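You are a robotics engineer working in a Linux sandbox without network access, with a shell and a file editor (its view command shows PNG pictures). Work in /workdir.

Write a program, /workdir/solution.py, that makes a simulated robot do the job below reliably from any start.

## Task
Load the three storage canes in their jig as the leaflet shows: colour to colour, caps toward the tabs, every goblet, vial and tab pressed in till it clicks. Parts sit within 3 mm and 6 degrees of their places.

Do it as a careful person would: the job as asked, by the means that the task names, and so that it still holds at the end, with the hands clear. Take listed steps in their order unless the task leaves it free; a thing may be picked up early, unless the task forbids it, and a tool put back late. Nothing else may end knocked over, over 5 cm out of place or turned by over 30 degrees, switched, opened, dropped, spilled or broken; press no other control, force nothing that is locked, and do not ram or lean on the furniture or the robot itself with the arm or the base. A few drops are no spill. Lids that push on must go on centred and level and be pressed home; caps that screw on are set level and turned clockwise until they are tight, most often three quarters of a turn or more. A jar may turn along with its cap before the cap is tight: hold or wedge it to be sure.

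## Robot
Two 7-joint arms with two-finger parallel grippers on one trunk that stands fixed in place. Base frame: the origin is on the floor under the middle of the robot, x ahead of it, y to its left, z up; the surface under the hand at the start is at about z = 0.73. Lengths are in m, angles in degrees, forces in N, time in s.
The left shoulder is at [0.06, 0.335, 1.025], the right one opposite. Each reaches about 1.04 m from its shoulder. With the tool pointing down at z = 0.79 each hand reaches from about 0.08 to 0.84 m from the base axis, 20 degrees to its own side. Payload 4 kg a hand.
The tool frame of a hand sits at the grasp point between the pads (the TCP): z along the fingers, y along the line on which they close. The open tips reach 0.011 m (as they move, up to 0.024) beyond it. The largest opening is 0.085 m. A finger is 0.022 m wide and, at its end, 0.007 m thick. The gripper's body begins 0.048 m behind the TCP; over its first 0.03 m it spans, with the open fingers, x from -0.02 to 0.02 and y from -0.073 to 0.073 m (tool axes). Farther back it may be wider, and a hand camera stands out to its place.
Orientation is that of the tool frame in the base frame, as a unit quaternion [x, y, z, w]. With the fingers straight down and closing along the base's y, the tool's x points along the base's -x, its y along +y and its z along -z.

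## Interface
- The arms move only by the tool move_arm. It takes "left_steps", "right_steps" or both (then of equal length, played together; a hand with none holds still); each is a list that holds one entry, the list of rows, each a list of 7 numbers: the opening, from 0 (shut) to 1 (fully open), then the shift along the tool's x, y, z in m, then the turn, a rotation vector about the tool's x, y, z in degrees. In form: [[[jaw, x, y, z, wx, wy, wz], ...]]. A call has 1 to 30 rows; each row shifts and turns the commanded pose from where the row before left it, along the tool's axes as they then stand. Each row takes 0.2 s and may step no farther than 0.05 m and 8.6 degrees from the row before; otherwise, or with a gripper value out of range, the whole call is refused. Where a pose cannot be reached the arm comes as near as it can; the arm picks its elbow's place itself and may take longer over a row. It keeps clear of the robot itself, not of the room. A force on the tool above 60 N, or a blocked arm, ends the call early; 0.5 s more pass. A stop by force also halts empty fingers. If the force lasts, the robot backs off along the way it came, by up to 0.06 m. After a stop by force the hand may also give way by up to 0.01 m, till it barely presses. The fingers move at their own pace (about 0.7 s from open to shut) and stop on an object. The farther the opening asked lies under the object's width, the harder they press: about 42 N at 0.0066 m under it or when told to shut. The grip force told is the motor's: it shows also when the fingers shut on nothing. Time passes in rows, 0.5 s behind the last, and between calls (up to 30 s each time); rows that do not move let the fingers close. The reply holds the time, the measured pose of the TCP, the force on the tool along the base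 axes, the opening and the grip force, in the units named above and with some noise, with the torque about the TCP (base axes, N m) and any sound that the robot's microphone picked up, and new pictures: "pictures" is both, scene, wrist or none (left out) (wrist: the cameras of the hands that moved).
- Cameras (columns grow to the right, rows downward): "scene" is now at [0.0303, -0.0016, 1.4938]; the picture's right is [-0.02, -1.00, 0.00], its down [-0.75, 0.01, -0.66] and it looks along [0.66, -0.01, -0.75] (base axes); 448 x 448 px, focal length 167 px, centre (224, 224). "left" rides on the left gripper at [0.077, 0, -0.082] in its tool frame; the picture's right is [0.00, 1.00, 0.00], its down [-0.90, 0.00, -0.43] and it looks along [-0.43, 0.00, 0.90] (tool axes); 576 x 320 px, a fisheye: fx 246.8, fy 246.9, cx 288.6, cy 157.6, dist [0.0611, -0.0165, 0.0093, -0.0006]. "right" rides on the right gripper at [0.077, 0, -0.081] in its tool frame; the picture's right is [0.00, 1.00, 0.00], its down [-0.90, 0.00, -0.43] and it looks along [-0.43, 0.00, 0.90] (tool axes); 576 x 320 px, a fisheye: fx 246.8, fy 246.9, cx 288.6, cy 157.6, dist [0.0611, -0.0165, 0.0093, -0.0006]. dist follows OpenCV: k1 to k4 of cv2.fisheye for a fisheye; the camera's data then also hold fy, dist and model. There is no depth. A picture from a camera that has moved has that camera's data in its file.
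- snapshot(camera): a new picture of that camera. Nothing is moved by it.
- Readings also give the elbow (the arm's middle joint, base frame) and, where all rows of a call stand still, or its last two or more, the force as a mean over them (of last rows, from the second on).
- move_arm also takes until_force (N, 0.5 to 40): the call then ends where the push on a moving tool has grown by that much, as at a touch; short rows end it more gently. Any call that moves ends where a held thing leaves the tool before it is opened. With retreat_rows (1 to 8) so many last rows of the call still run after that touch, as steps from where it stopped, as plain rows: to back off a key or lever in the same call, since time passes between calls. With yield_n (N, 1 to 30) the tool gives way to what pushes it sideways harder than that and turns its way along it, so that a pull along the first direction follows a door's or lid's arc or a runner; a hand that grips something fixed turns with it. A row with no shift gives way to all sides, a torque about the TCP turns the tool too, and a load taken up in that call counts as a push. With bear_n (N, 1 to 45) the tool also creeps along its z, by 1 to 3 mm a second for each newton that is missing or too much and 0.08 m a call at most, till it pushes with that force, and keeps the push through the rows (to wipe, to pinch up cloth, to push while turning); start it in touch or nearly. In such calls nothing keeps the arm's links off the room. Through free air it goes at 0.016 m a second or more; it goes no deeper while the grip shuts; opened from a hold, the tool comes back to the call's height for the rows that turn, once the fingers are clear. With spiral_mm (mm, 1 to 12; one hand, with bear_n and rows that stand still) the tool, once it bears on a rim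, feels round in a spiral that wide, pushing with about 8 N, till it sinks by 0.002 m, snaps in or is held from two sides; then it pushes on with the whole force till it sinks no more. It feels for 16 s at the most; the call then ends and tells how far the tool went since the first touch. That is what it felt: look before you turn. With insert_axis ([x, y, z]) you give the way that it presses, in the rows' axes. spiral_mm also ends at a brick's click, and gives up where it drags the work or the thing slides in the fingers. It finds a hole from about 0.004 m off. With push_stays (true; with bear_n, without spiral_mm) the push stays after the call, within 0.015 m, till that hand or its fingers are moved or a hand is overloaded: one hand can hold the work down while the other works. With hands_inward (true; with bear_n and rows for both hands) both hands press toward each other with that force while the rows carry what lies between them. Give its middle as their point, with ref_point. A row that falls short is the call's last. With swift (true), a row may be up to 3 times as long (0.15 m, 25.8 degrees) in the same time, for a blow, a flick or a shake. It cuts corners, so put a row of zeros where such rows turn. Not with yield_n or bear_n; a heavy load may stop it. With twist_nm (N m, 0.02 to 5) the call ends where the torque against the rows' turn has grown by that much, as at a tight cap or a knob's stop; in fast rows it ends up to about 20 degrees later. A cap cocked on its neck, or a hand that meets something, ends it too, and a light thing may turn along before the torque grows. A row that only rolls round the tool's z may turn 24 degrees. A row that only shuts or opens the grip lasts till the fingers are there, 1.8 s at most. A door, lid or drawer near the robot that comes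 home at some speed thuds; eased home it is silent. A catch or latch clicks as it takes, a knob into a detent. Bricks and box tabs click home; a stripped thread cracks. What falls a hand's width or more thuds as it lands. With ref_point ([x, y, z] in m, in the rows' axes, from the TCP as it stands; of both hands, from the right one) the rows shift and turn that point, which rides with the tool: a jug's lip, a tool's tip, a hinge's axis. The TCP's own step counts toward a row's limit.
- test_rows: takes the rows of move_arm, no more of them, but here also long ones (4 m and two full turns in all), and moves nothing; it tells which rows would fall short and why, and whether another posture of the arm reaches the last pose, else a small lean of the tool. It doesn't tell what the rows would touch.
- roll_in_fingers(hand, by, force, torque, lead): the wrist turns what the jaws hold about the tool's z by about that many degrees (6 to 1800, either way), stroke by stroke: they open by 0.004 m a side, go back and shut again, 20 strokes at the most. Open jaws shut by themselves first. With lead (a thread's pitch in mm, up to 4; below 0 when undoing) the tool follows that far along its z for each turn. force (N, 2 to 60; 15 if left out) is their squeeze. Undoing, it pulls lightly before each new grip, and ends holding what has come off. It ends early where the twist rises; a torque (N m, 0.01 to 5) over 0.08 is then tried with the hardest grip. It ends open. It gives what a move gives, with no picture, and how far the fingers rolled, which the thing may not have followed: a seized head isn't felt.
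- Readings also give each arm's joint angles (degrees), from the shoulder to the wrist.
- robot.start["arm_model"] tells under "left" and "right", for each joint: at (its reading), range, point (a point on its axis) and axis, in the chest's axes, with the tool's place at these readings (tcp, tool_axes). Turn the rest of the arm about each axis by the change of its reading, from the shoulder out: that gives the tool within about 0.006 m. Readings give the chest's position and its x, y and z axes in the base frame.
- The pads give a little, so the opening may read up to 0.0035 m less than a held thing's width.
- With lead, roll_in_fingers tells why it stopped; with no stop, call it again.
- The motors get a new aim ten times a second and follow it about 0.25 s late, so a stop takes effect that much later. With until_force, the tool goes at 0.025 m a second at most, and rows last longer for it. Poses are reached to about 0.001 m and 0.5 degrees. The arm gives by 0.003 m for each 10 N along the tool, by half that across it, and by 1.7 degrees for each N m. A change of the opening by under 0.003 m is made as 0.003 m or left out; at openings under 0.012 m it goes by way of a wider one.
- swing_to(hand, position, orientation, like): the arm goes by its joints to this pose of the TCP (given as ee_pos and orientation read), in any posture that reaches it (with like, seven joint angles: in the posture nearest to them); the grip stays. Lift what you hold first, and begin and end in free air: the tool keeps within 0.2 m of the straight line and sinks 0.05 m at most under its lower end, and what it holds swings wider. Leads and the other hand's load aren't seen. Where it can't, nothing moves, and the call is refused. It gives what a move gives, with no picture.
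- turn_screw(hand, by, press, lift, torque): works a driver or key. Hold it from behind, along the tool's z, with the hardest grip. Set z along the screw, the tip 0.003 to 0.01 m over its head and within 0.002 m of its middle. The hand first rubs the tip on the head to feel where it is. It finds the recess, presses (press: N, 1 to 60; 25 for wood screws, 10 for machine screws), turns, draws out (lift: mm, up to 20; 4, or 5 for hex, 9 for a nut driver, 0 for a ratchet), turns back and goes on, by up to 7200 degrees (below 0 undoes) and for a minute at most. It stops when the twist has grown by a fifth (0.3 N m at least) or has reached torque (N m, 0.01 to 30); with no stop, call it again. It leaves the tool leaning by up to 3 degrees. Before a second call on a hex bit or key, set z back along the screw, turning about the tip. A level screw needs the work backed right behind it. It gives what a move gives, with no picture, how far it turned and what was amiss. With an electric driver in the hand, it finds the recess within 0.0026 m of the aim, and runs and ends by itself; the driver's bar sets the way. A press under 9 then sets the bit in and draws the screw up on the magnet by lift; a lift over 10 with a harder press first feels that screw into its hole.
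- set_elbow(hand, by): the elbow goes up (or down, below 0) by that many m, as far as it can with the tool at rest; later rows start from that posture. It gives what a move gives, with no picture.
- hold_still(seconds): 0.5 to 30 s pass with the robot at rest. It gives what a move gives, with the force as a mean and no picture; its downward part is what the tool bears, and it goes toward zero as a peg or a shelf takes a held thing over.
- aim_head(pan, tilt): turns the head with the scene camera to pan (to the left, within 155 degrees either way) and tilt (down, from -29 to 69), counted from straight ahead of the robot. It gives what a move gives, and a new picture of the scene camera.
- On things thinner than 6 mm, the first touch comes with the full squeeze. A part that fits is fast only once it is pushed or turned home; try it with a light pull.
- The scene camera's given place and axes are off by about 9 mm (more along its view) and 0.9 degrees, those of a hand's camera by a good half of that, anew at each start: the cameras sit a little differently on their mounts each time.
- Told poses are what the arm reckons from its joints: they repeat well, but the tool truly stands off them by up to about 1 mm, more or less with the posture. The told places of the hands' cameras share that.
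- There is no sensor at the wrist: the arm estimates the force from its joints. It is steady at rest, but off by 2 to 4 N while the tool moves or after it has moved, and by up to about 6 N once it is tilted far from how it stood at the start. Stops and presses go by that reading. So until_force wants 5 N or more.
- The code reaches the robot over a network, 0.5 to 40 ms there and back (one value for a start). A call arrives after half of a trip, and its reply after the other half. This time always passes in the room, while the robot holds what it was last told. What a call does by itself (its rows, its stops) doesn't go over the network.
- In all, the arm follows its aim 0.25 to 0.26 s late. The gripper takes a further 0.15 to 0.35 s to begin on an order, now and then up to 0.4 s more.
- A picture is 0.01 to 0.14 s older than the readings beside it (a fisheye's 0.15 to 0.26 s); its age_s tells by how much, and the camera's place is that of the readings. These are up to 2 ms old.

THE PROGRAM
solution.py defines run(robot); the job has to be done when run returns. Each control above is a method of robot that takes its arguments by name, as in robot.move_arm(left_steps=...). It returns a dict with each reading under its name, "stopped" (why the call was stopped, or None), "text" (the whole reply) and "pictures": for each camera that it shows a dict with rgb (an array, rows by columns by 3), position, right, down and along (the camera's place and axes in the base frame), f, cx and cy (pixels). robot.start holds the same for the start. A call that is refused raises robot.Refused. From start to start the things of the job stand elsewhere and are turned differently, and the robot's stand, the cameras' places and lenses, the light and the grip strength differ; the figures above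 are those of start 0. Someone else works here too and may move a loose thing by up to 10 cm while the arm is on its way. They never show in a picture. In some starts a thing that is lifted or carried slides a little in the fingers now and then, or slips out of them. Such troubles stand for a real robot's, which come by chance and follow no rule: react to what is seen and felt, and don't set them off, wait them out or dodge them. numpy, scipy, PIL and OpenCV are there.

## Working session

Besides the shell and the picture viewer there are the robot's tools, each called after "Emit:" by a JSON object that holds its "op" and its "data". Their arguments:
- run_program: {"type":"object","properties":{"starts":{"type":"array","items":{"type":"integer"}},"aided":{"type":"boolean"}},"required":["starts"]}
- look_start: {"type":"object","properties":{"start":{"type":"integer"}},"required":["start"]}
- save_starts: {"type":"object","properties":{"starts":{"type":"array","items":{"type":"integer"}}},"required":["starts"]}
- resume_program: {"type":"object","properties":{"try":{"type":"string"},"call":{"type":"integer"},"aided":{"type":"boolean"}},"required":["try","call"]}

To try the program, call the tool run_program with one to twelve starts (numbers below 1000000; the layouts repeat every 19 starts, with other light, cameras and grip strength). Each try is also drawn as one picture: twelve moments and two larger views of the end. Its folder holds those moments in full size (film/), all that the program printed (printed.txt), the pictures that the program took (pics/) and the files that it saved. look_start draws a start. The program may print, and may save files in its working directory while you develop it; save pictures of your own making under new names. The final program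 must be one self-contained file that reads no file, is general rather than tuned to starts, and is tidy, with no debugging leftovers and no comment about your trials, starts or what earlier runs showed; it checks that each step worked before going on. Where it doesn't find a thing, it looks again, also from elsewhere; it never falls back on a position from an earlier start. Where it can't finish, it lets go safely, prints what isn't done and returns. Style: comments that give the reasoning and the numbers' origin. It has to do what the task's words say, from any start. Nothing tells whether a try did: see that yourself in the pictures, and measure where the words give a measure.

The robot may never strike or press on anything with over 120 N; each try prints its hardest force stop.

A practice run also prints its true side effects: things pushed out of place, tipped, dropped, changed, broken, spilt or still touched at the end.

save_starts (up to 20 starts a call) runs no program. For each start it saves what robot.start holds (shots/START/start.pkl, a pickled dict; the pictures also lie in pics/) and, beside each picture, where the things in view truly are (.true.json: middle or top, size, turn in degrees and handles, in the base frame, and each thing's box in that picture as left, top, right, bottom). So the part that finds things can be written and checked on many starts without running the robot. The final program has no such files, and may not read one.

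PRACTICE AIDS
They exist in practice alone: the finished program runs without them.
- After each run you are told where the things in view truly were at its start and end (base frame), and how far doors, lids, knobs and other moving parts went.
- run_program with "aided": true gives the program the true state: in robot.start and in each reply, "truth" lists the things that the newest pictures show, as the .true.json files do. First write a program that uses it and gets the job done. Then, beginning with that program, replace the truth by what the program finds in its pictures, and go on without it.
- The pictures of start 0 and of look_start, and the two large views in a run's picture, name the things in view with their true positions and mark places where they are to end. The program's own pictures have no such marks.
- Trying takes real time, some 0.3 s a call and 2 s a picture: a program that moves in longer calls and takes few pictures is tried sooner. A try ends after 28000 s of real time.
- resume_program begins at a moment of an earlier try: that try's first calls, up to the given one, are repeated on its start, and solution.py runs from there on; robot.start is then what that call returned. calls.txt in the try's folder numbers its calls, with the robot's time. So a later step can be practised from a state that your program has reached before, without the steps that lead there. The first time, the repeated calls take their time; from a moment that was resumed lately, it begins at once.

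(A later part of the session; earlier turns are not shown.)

View /workdir/tmp/s0.png

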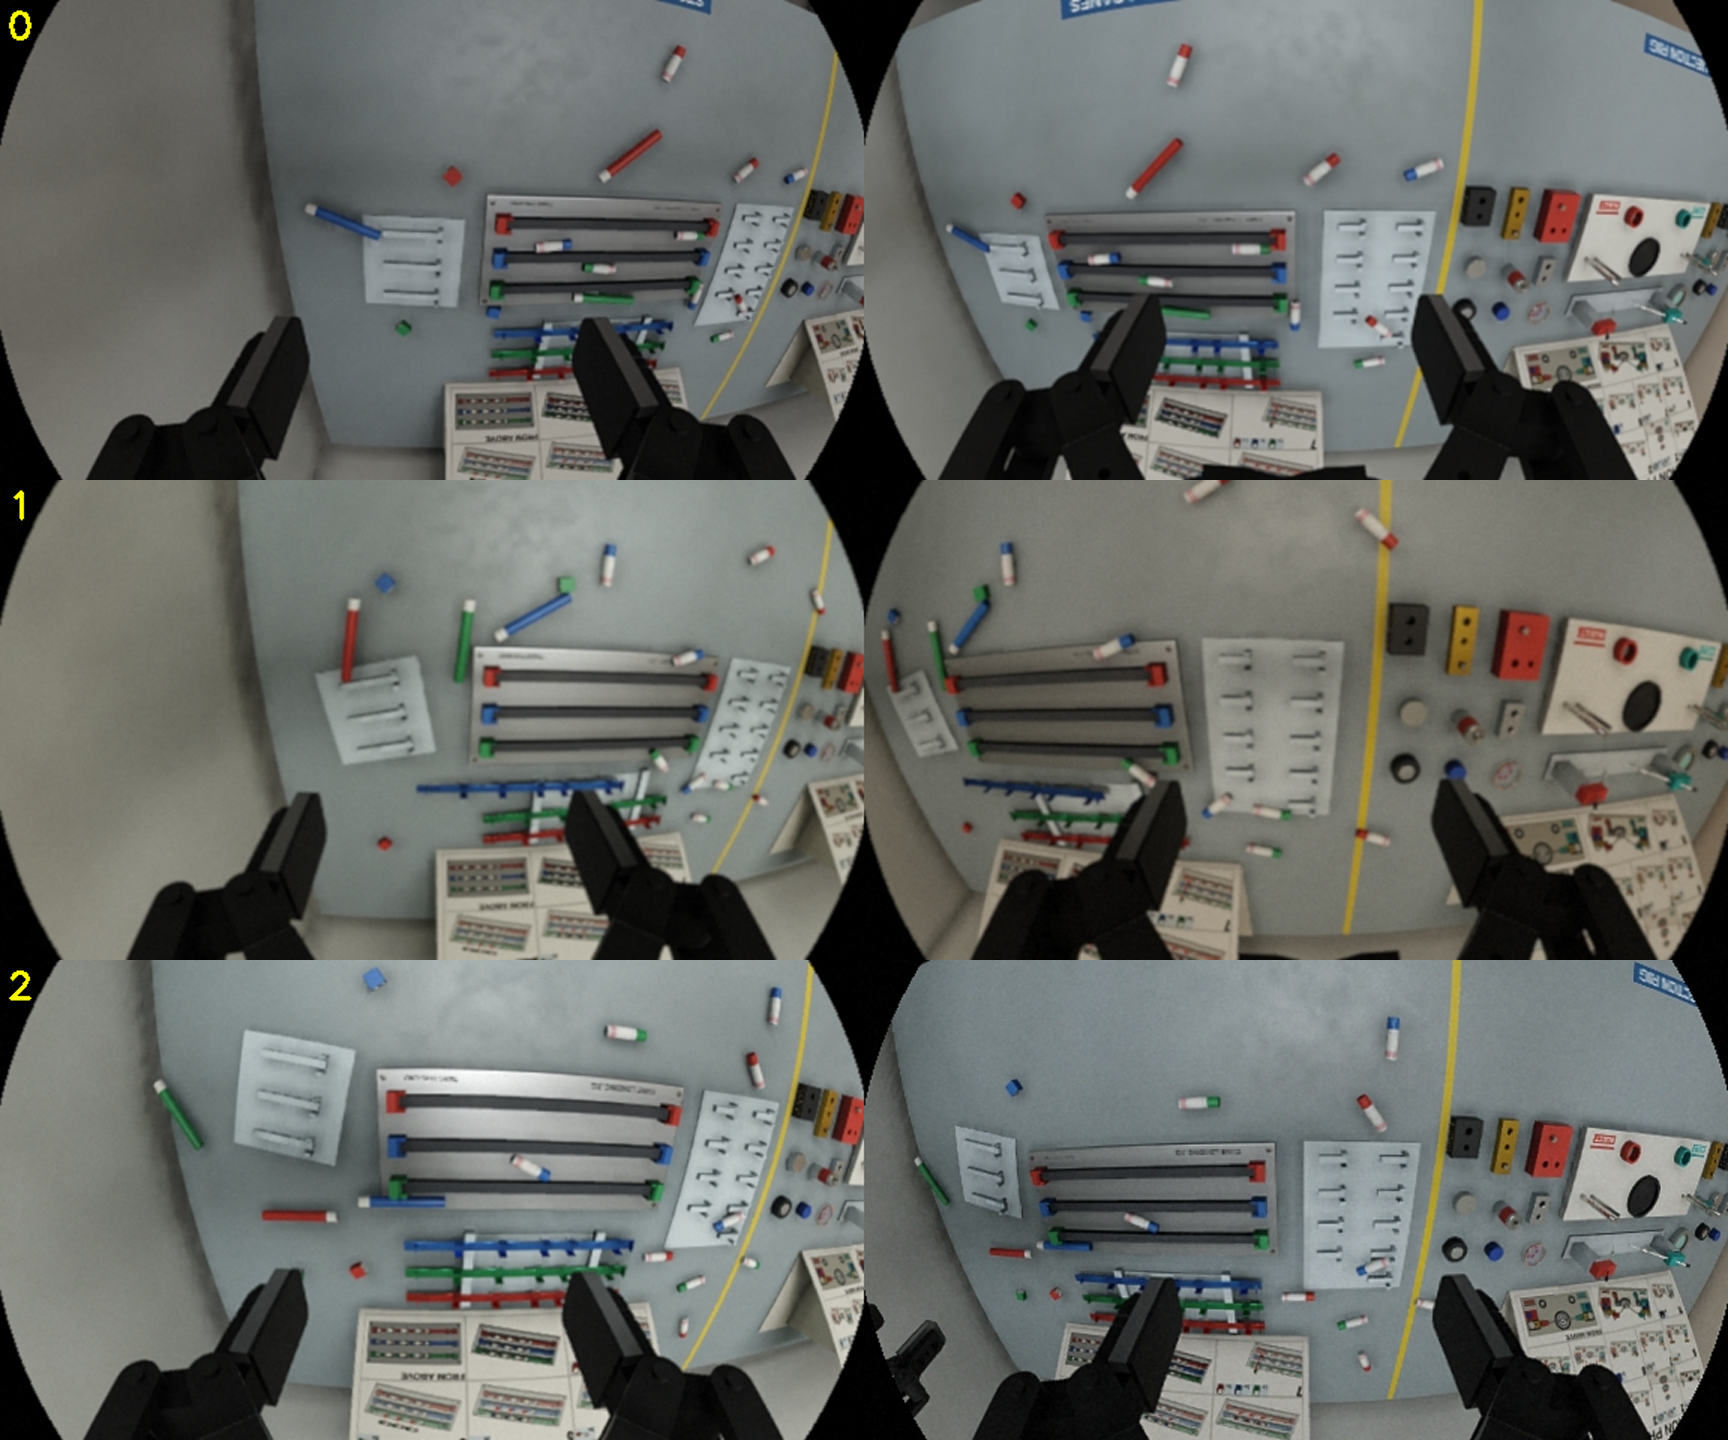

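View /workdir/tmp/s3.png

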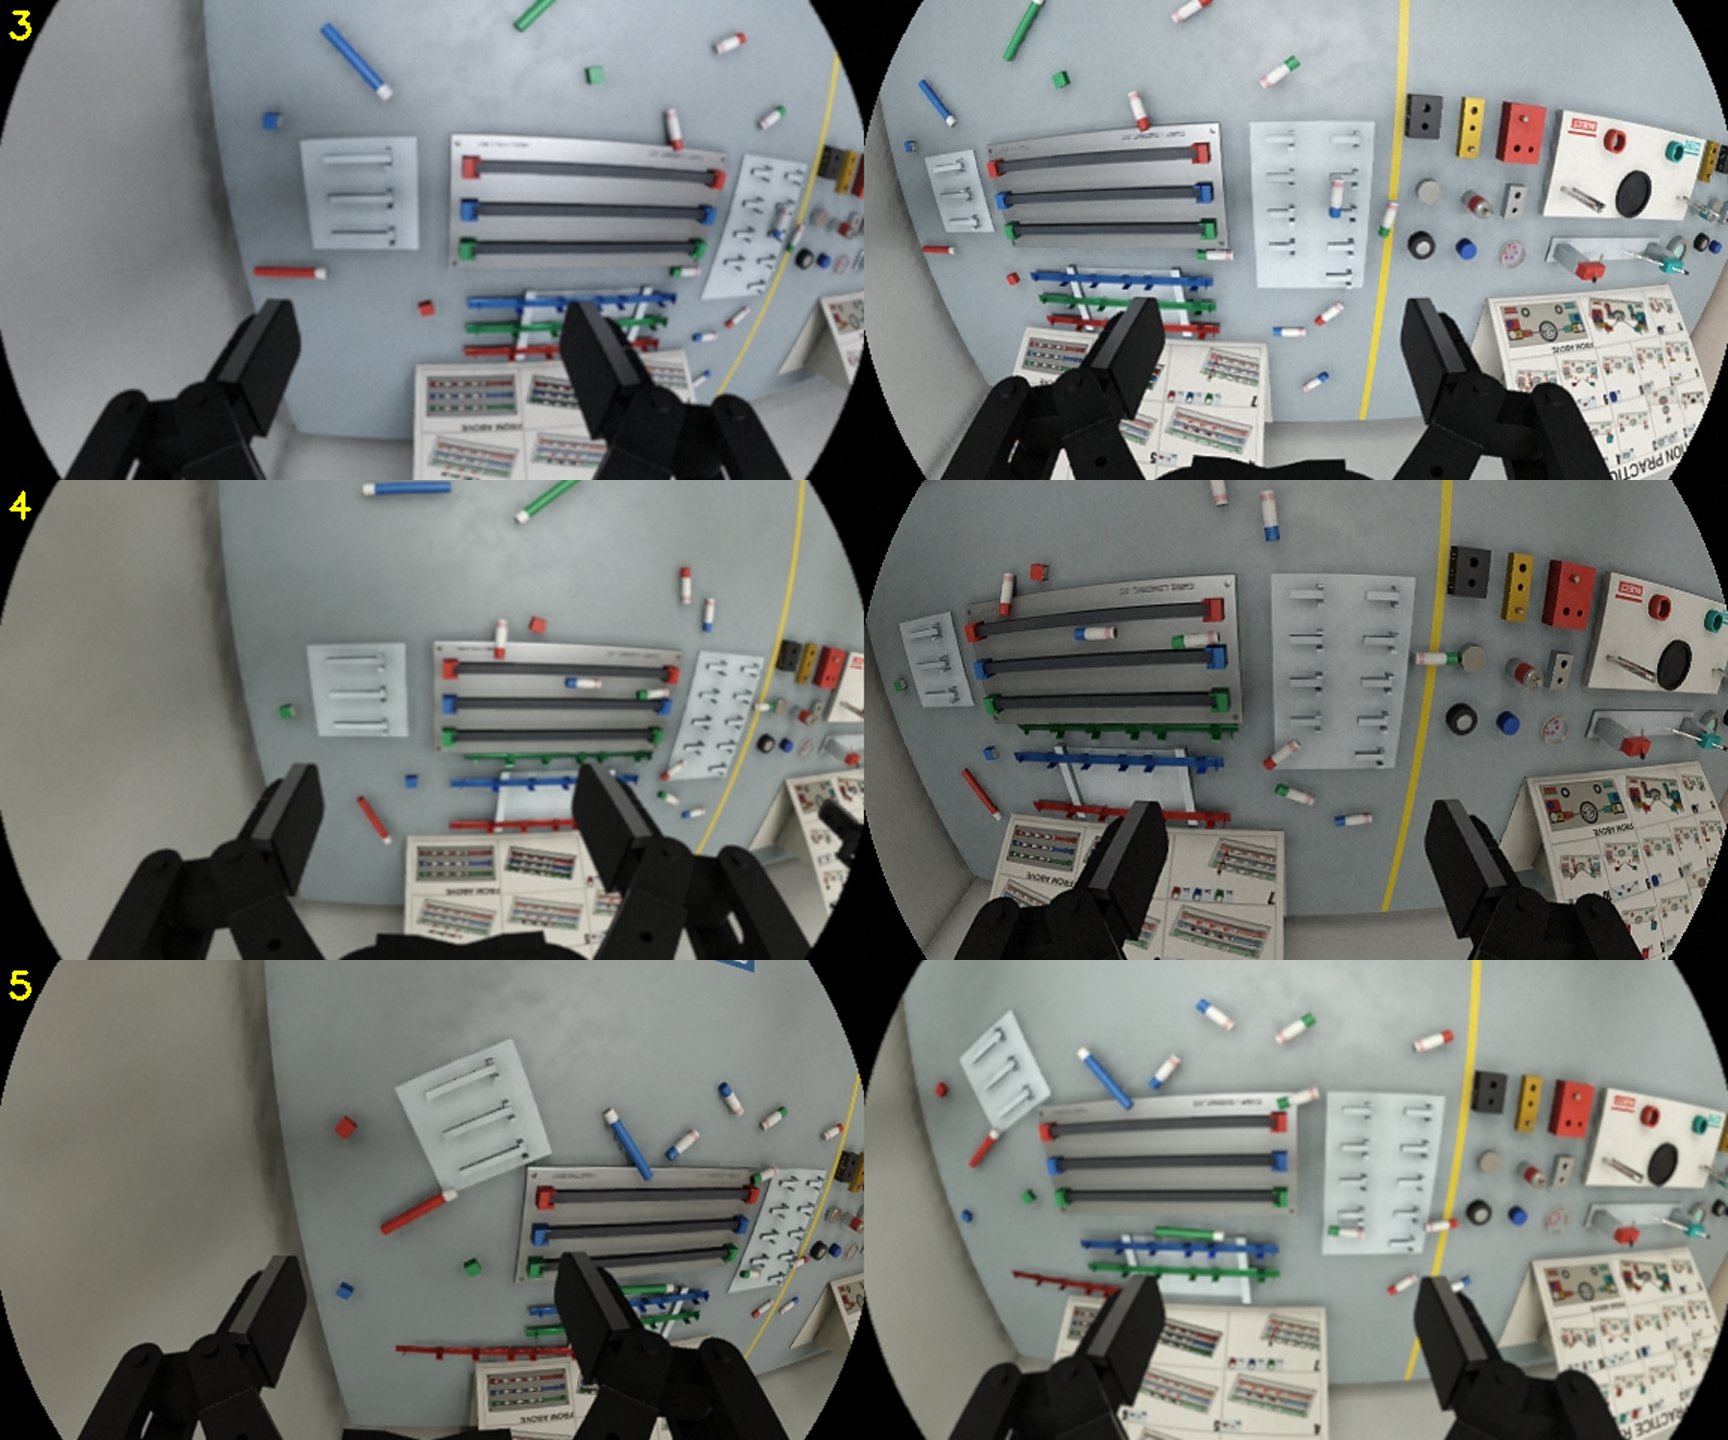

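View /workdir/tmp/s6.png

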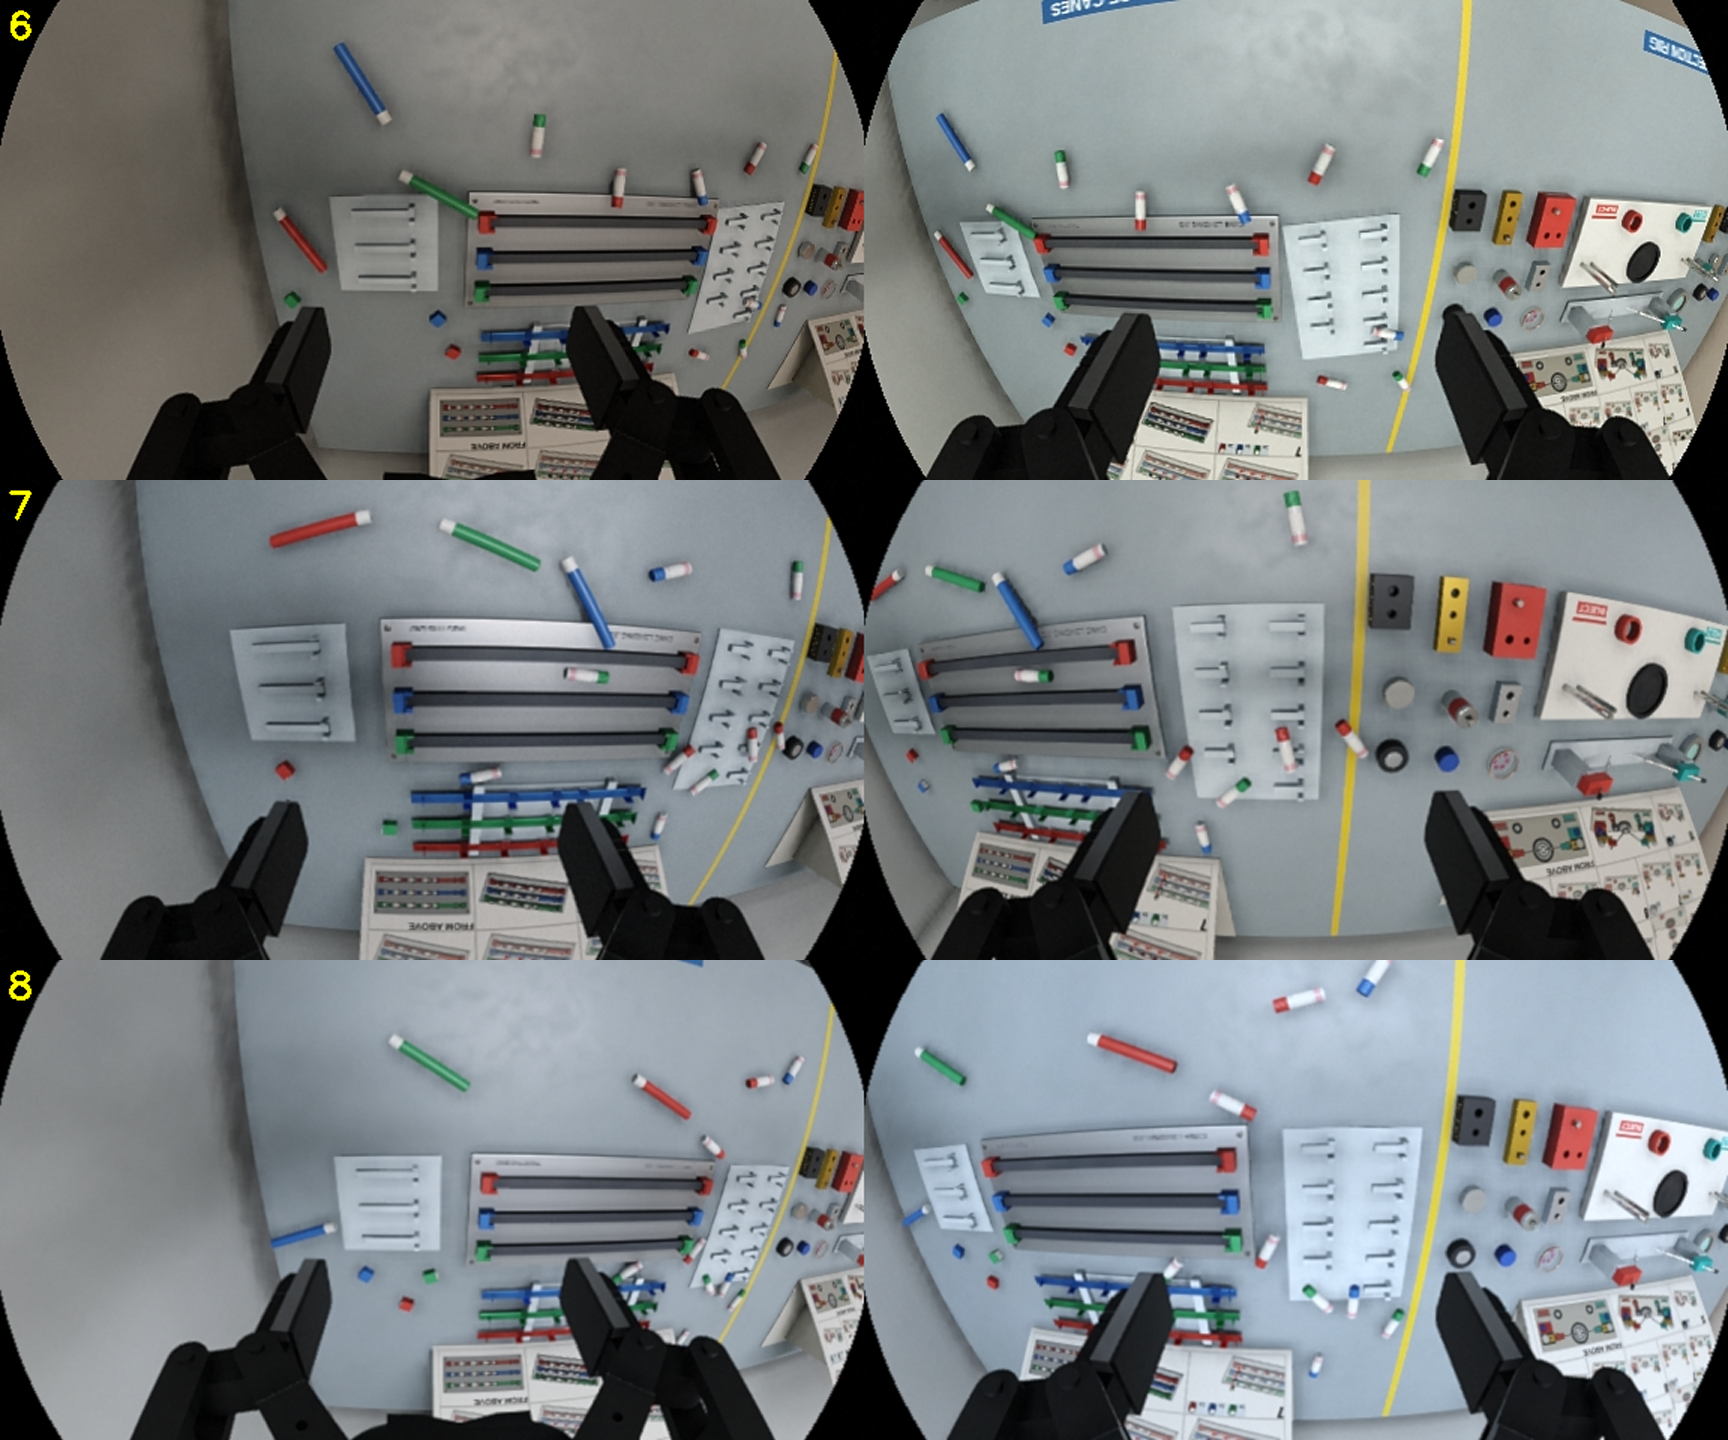

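View /workdir/tmp/s9.png

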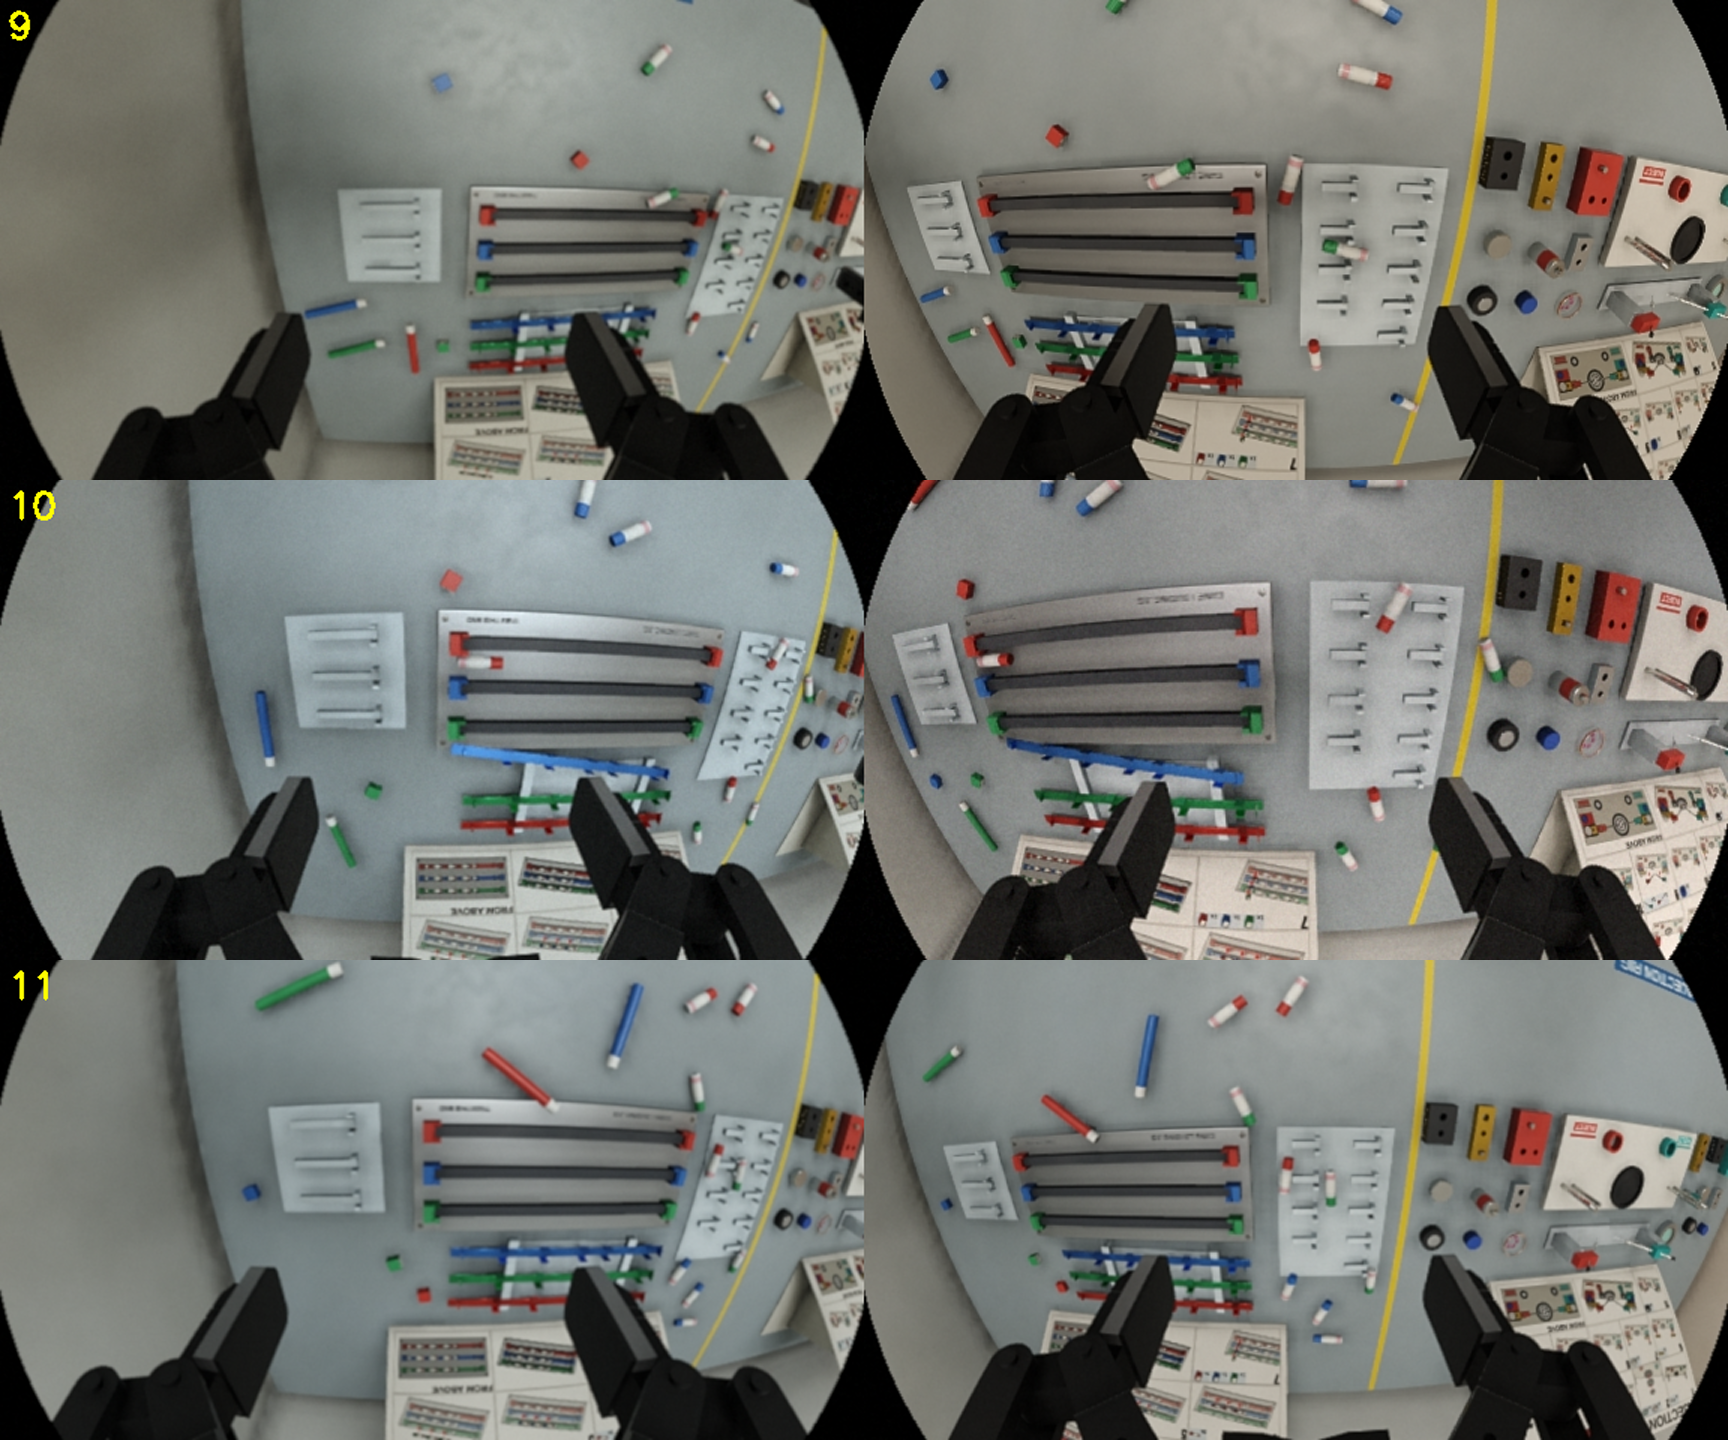

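View /workdir/tmp/s12.png

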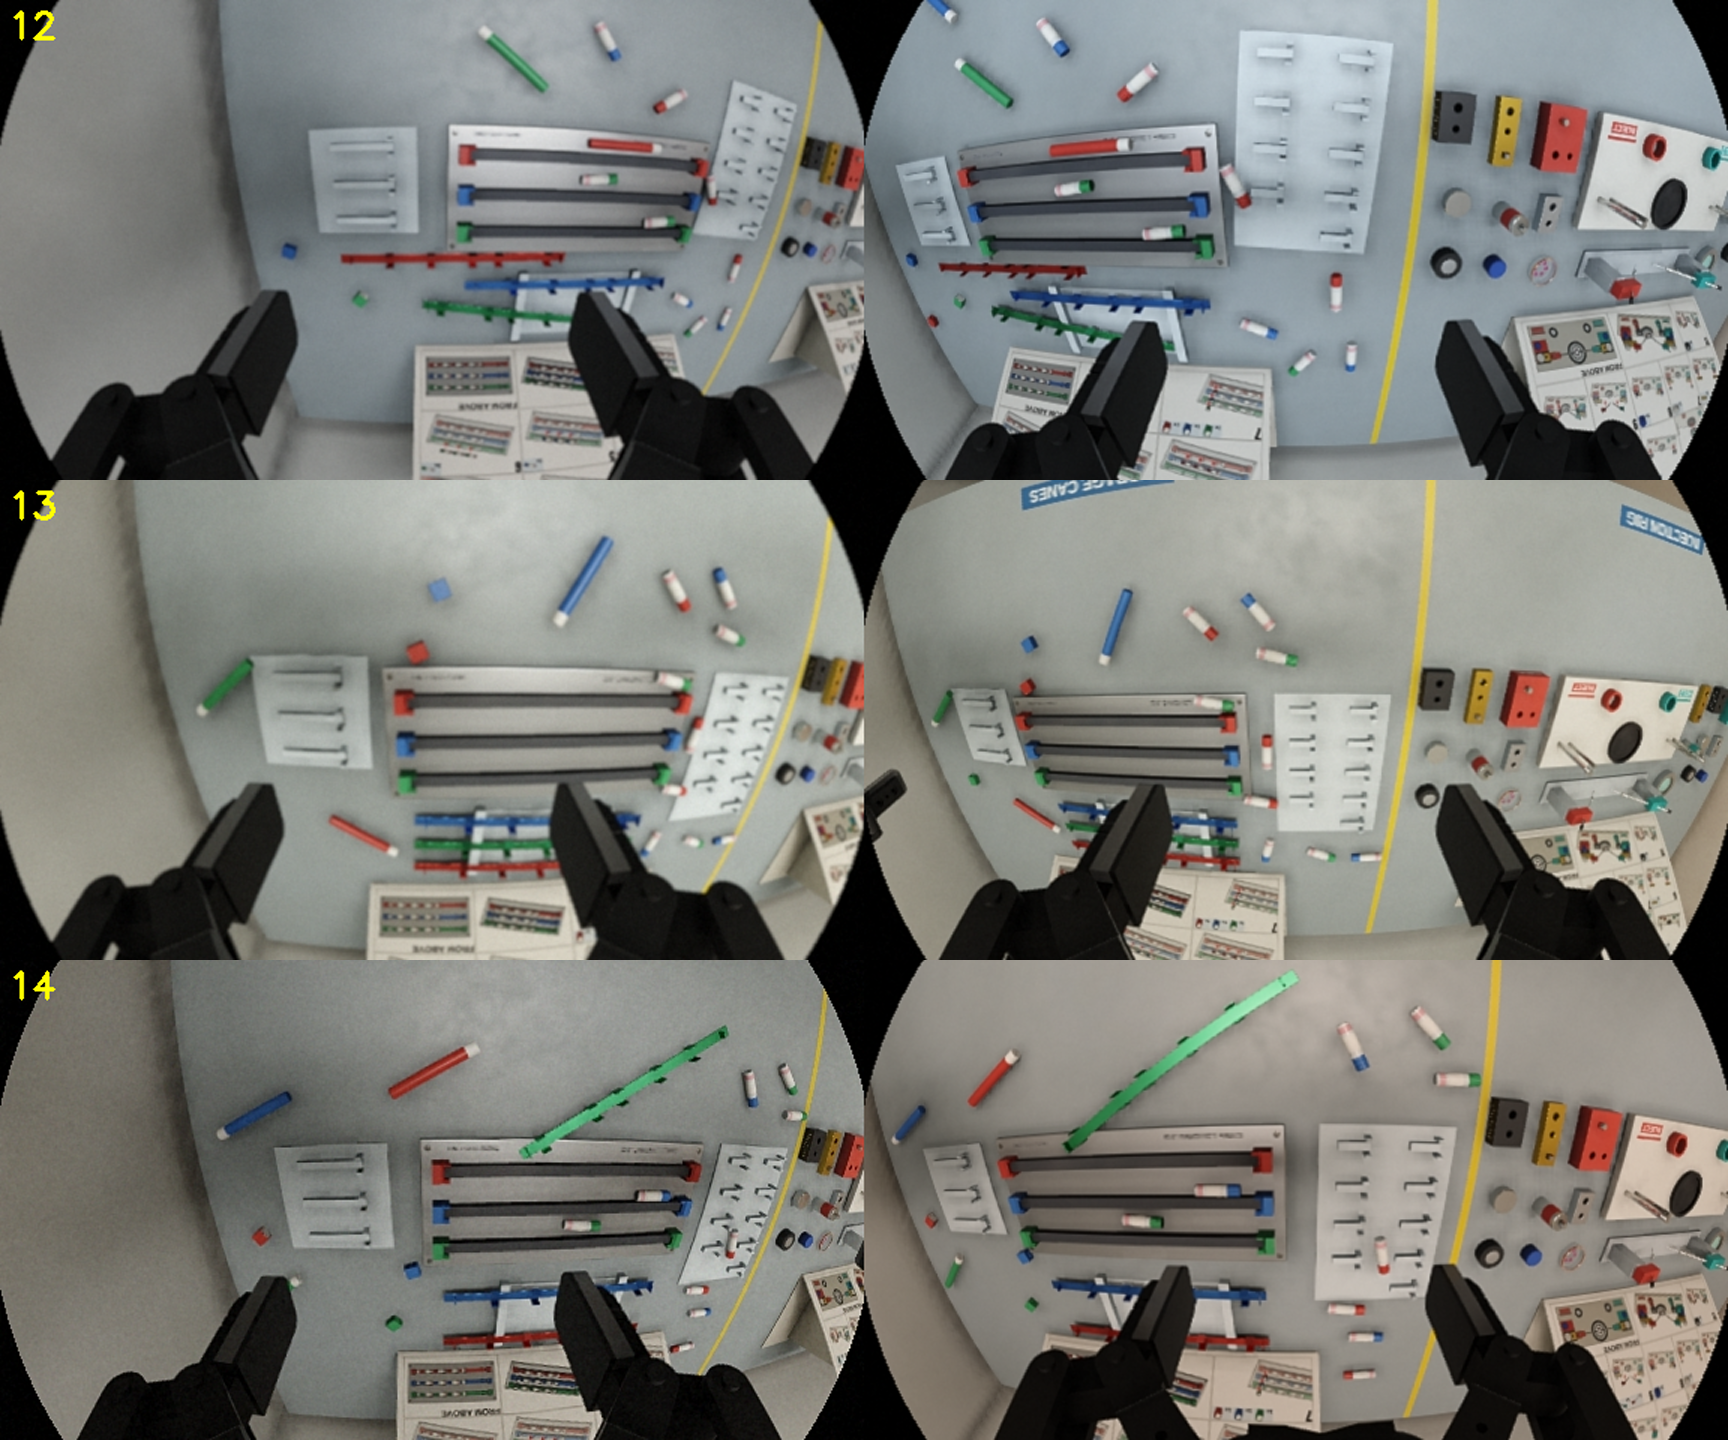

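View /workdir/tmp/s15.png

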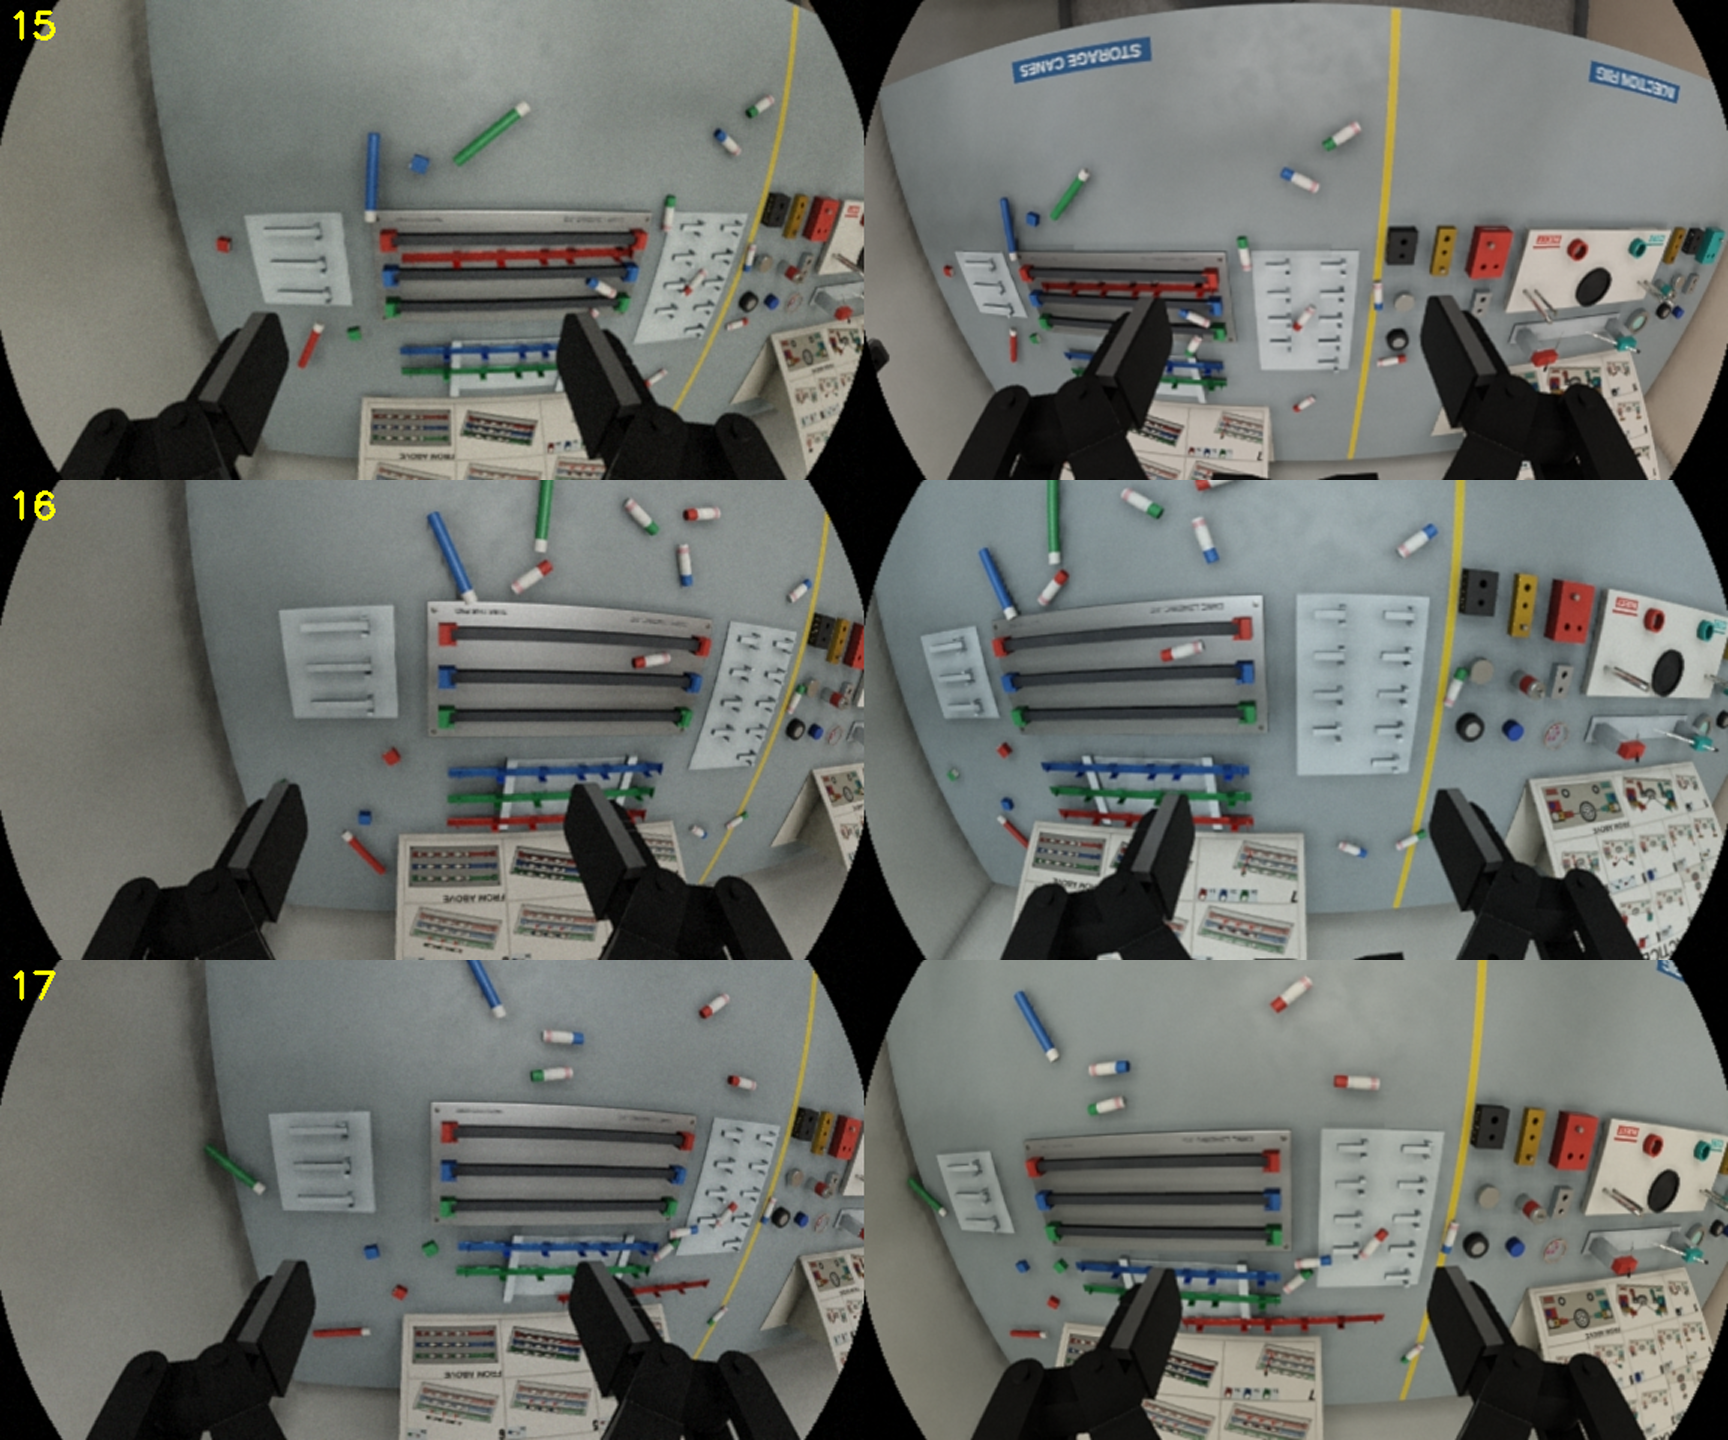

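View /workdir/tmp/s18.png

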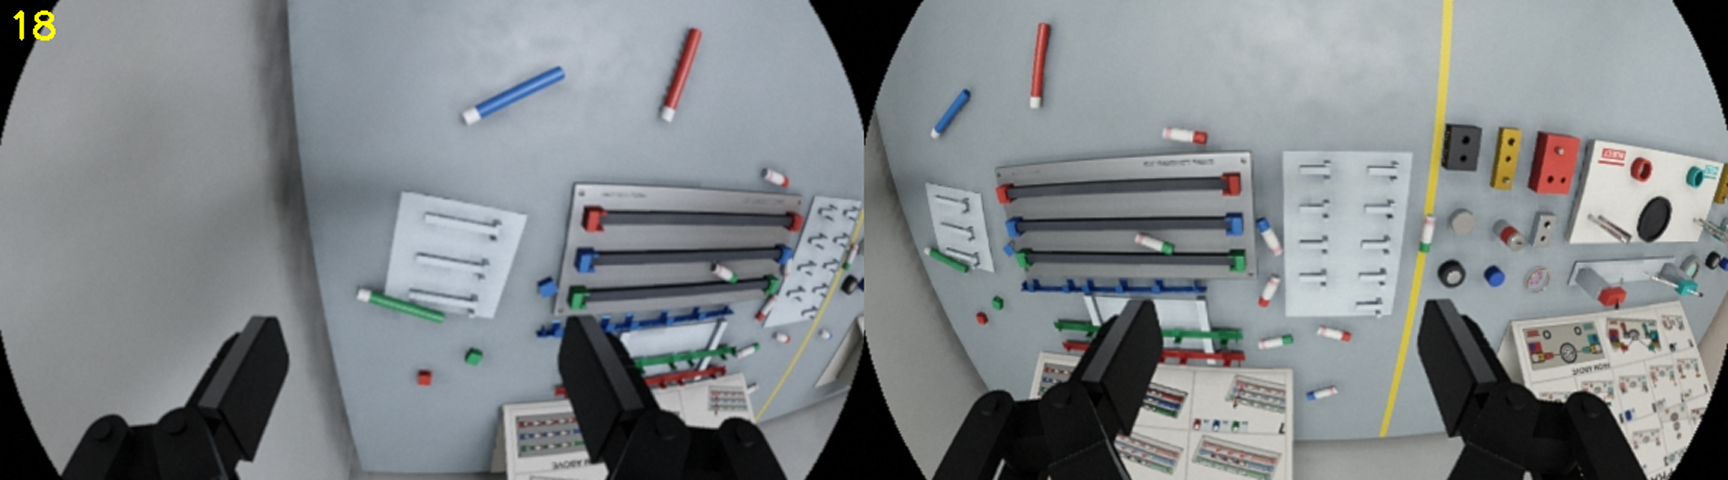

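```bash
mkdir -p /workdir/dev && cd /workdir/dev && cat > base0.py <<'E'
import math, time, pickle, os
import numpy as np, cv2
from scipy.spatial.transform import Rotation as Rot
np.set_printoptions(precision=4, suppress=True, linewidth=200)
def rz(d): return Rot.from_euler('z',d,degrees=True).as_matrix()
def ry(d): return Rot.from_euler('y',d,degrees=True).as_matrix()
def rx(d): return Rot.from_euler('x',d,degrees=True).as_matrix()
DOWN=np.diag([-1.,1,-1])
class Bot:
    def __init__(s,robot):
        s.r=robot; s.last=robot.start; s.jaw={h:min(1.,robot.start[h+'_width']/0.085) for h in('left','right')}; s.n=0; s.shots=[]
    def pose(s,h):
        return np.array(s.last[h+'_ee_pos']), Rot.from_quat(s.last[h+'_orientation']).as_matrix()
    def rows(s,h,p,R,jaw,step=0.04,turn=8.0):
        p0,R0=s.pose(h); p=np.array(p,float)
        if R is None: R=R0
        w=Rot.from_matrix(R0.T@R).as_rotvec(degrees=True)
        n=max(1,int(math.ceil(max(np.linalg.norm(p-p0)/step,np.linalg.norm(w)/turn))))
        out=[]
        for i in range(n):
            Ri=R0@Rot.from_rotvec(w*i/n,degrees=True).as_matrix()
            out.append([jaw,*(Ri.T@(p-p0)/n),*(w/n)])
        return [[float(v) for v in r] for r in out]
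    def call(s,h,rows,**k):
        s.last=s.r.move_arm(**{h+'_steps':[rows]},**k); return s.last
    def go(s,h,p,R=None,jaw=None,step=0.04,turn=8.0,**k):
        if jaw is not None: s.jaw[h]=jaw
        rows=s.rows(h,p,R,s.jaw[h],step,turn)
        for i in range(0,len(rows),30):
            r=s.call(h,rows[i:i+30],**k)
            if r['stopped']: print('stopped',r['stopped']); break
        q,Q=s.pose(h)
        print(h,'go',np.array(p),'err',(q-p)*1000, 'ang', 0 if R is None else round(np.degrees(Rot.from_matrix(Q.T@R).magnitude()),2), 'F',r[h+'_force'],'J',r[h+'_joint angles'],'t',r['clock'])
        return r
    def grip(s,h,w):
        s.jaw[h]=w/0.085
        r=s.call(h,[[s.jaw[h],0,0,0,0,0,0]]); print('grip',w,r[h+'_width'],r[h+'_grasp_force']); return r
    def snap(s,h,name=''):
        r=s.r.snapshot(camera=h)
        pic=r['pictures'][h]
        s.shots.append(dict(name=name,hand=h,pic=pic,read={k:v for k,v in s.last.items() if k!='pictures'},truth=r.get('truth'),text=r['text']))
        return pic
    def save(s):
        pickle.dump(s.shots,open('shots.pkl','wb'))
E
cat > e1.py <<'E'
def run(robot):
    b=Bot(robot)
    print(os.getcwd(), os.listdir('.'))
    print(robot.start.keys())
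    b.go('left',[0.45,0.35,1.05],DOWN)
    h='right'
    R=ry(-45)@DOWN
    b.go(h,[0.66,-0.05,0.97],R); b.snap(h,'leaf')
    print(b.last['text']); print(b.shots[-1]['text'])
    for z,x in((0.95,0.84),(0.88,0.81),(0.82,0.785)):
        for y in (0.06,-0.05,-0.16):
            b.go(h,[x-0.02,y,z+0.015],R); b.snap(h,'leaf')
    b.go(h,[0.66,-0.05,0.9],DOWN)
    for p in ([0.72,0.05,0.81],[0.72,-0.05,0.81],[0.72,-0.16,0.81],[0.63,-0.19,0.80],[0.63,-0.05,0.8],[0.63,0.09,0.8],[0.53,-0.26,0.78],[0.50,-0.047,0.78],[0.39,-0.005,0.78]):
        b.go(h,p,DOWN); b.snap(h,'close')
    b.save()
E
cat base0.py e1.py > ../solution.py
```

```text
(no output)
```

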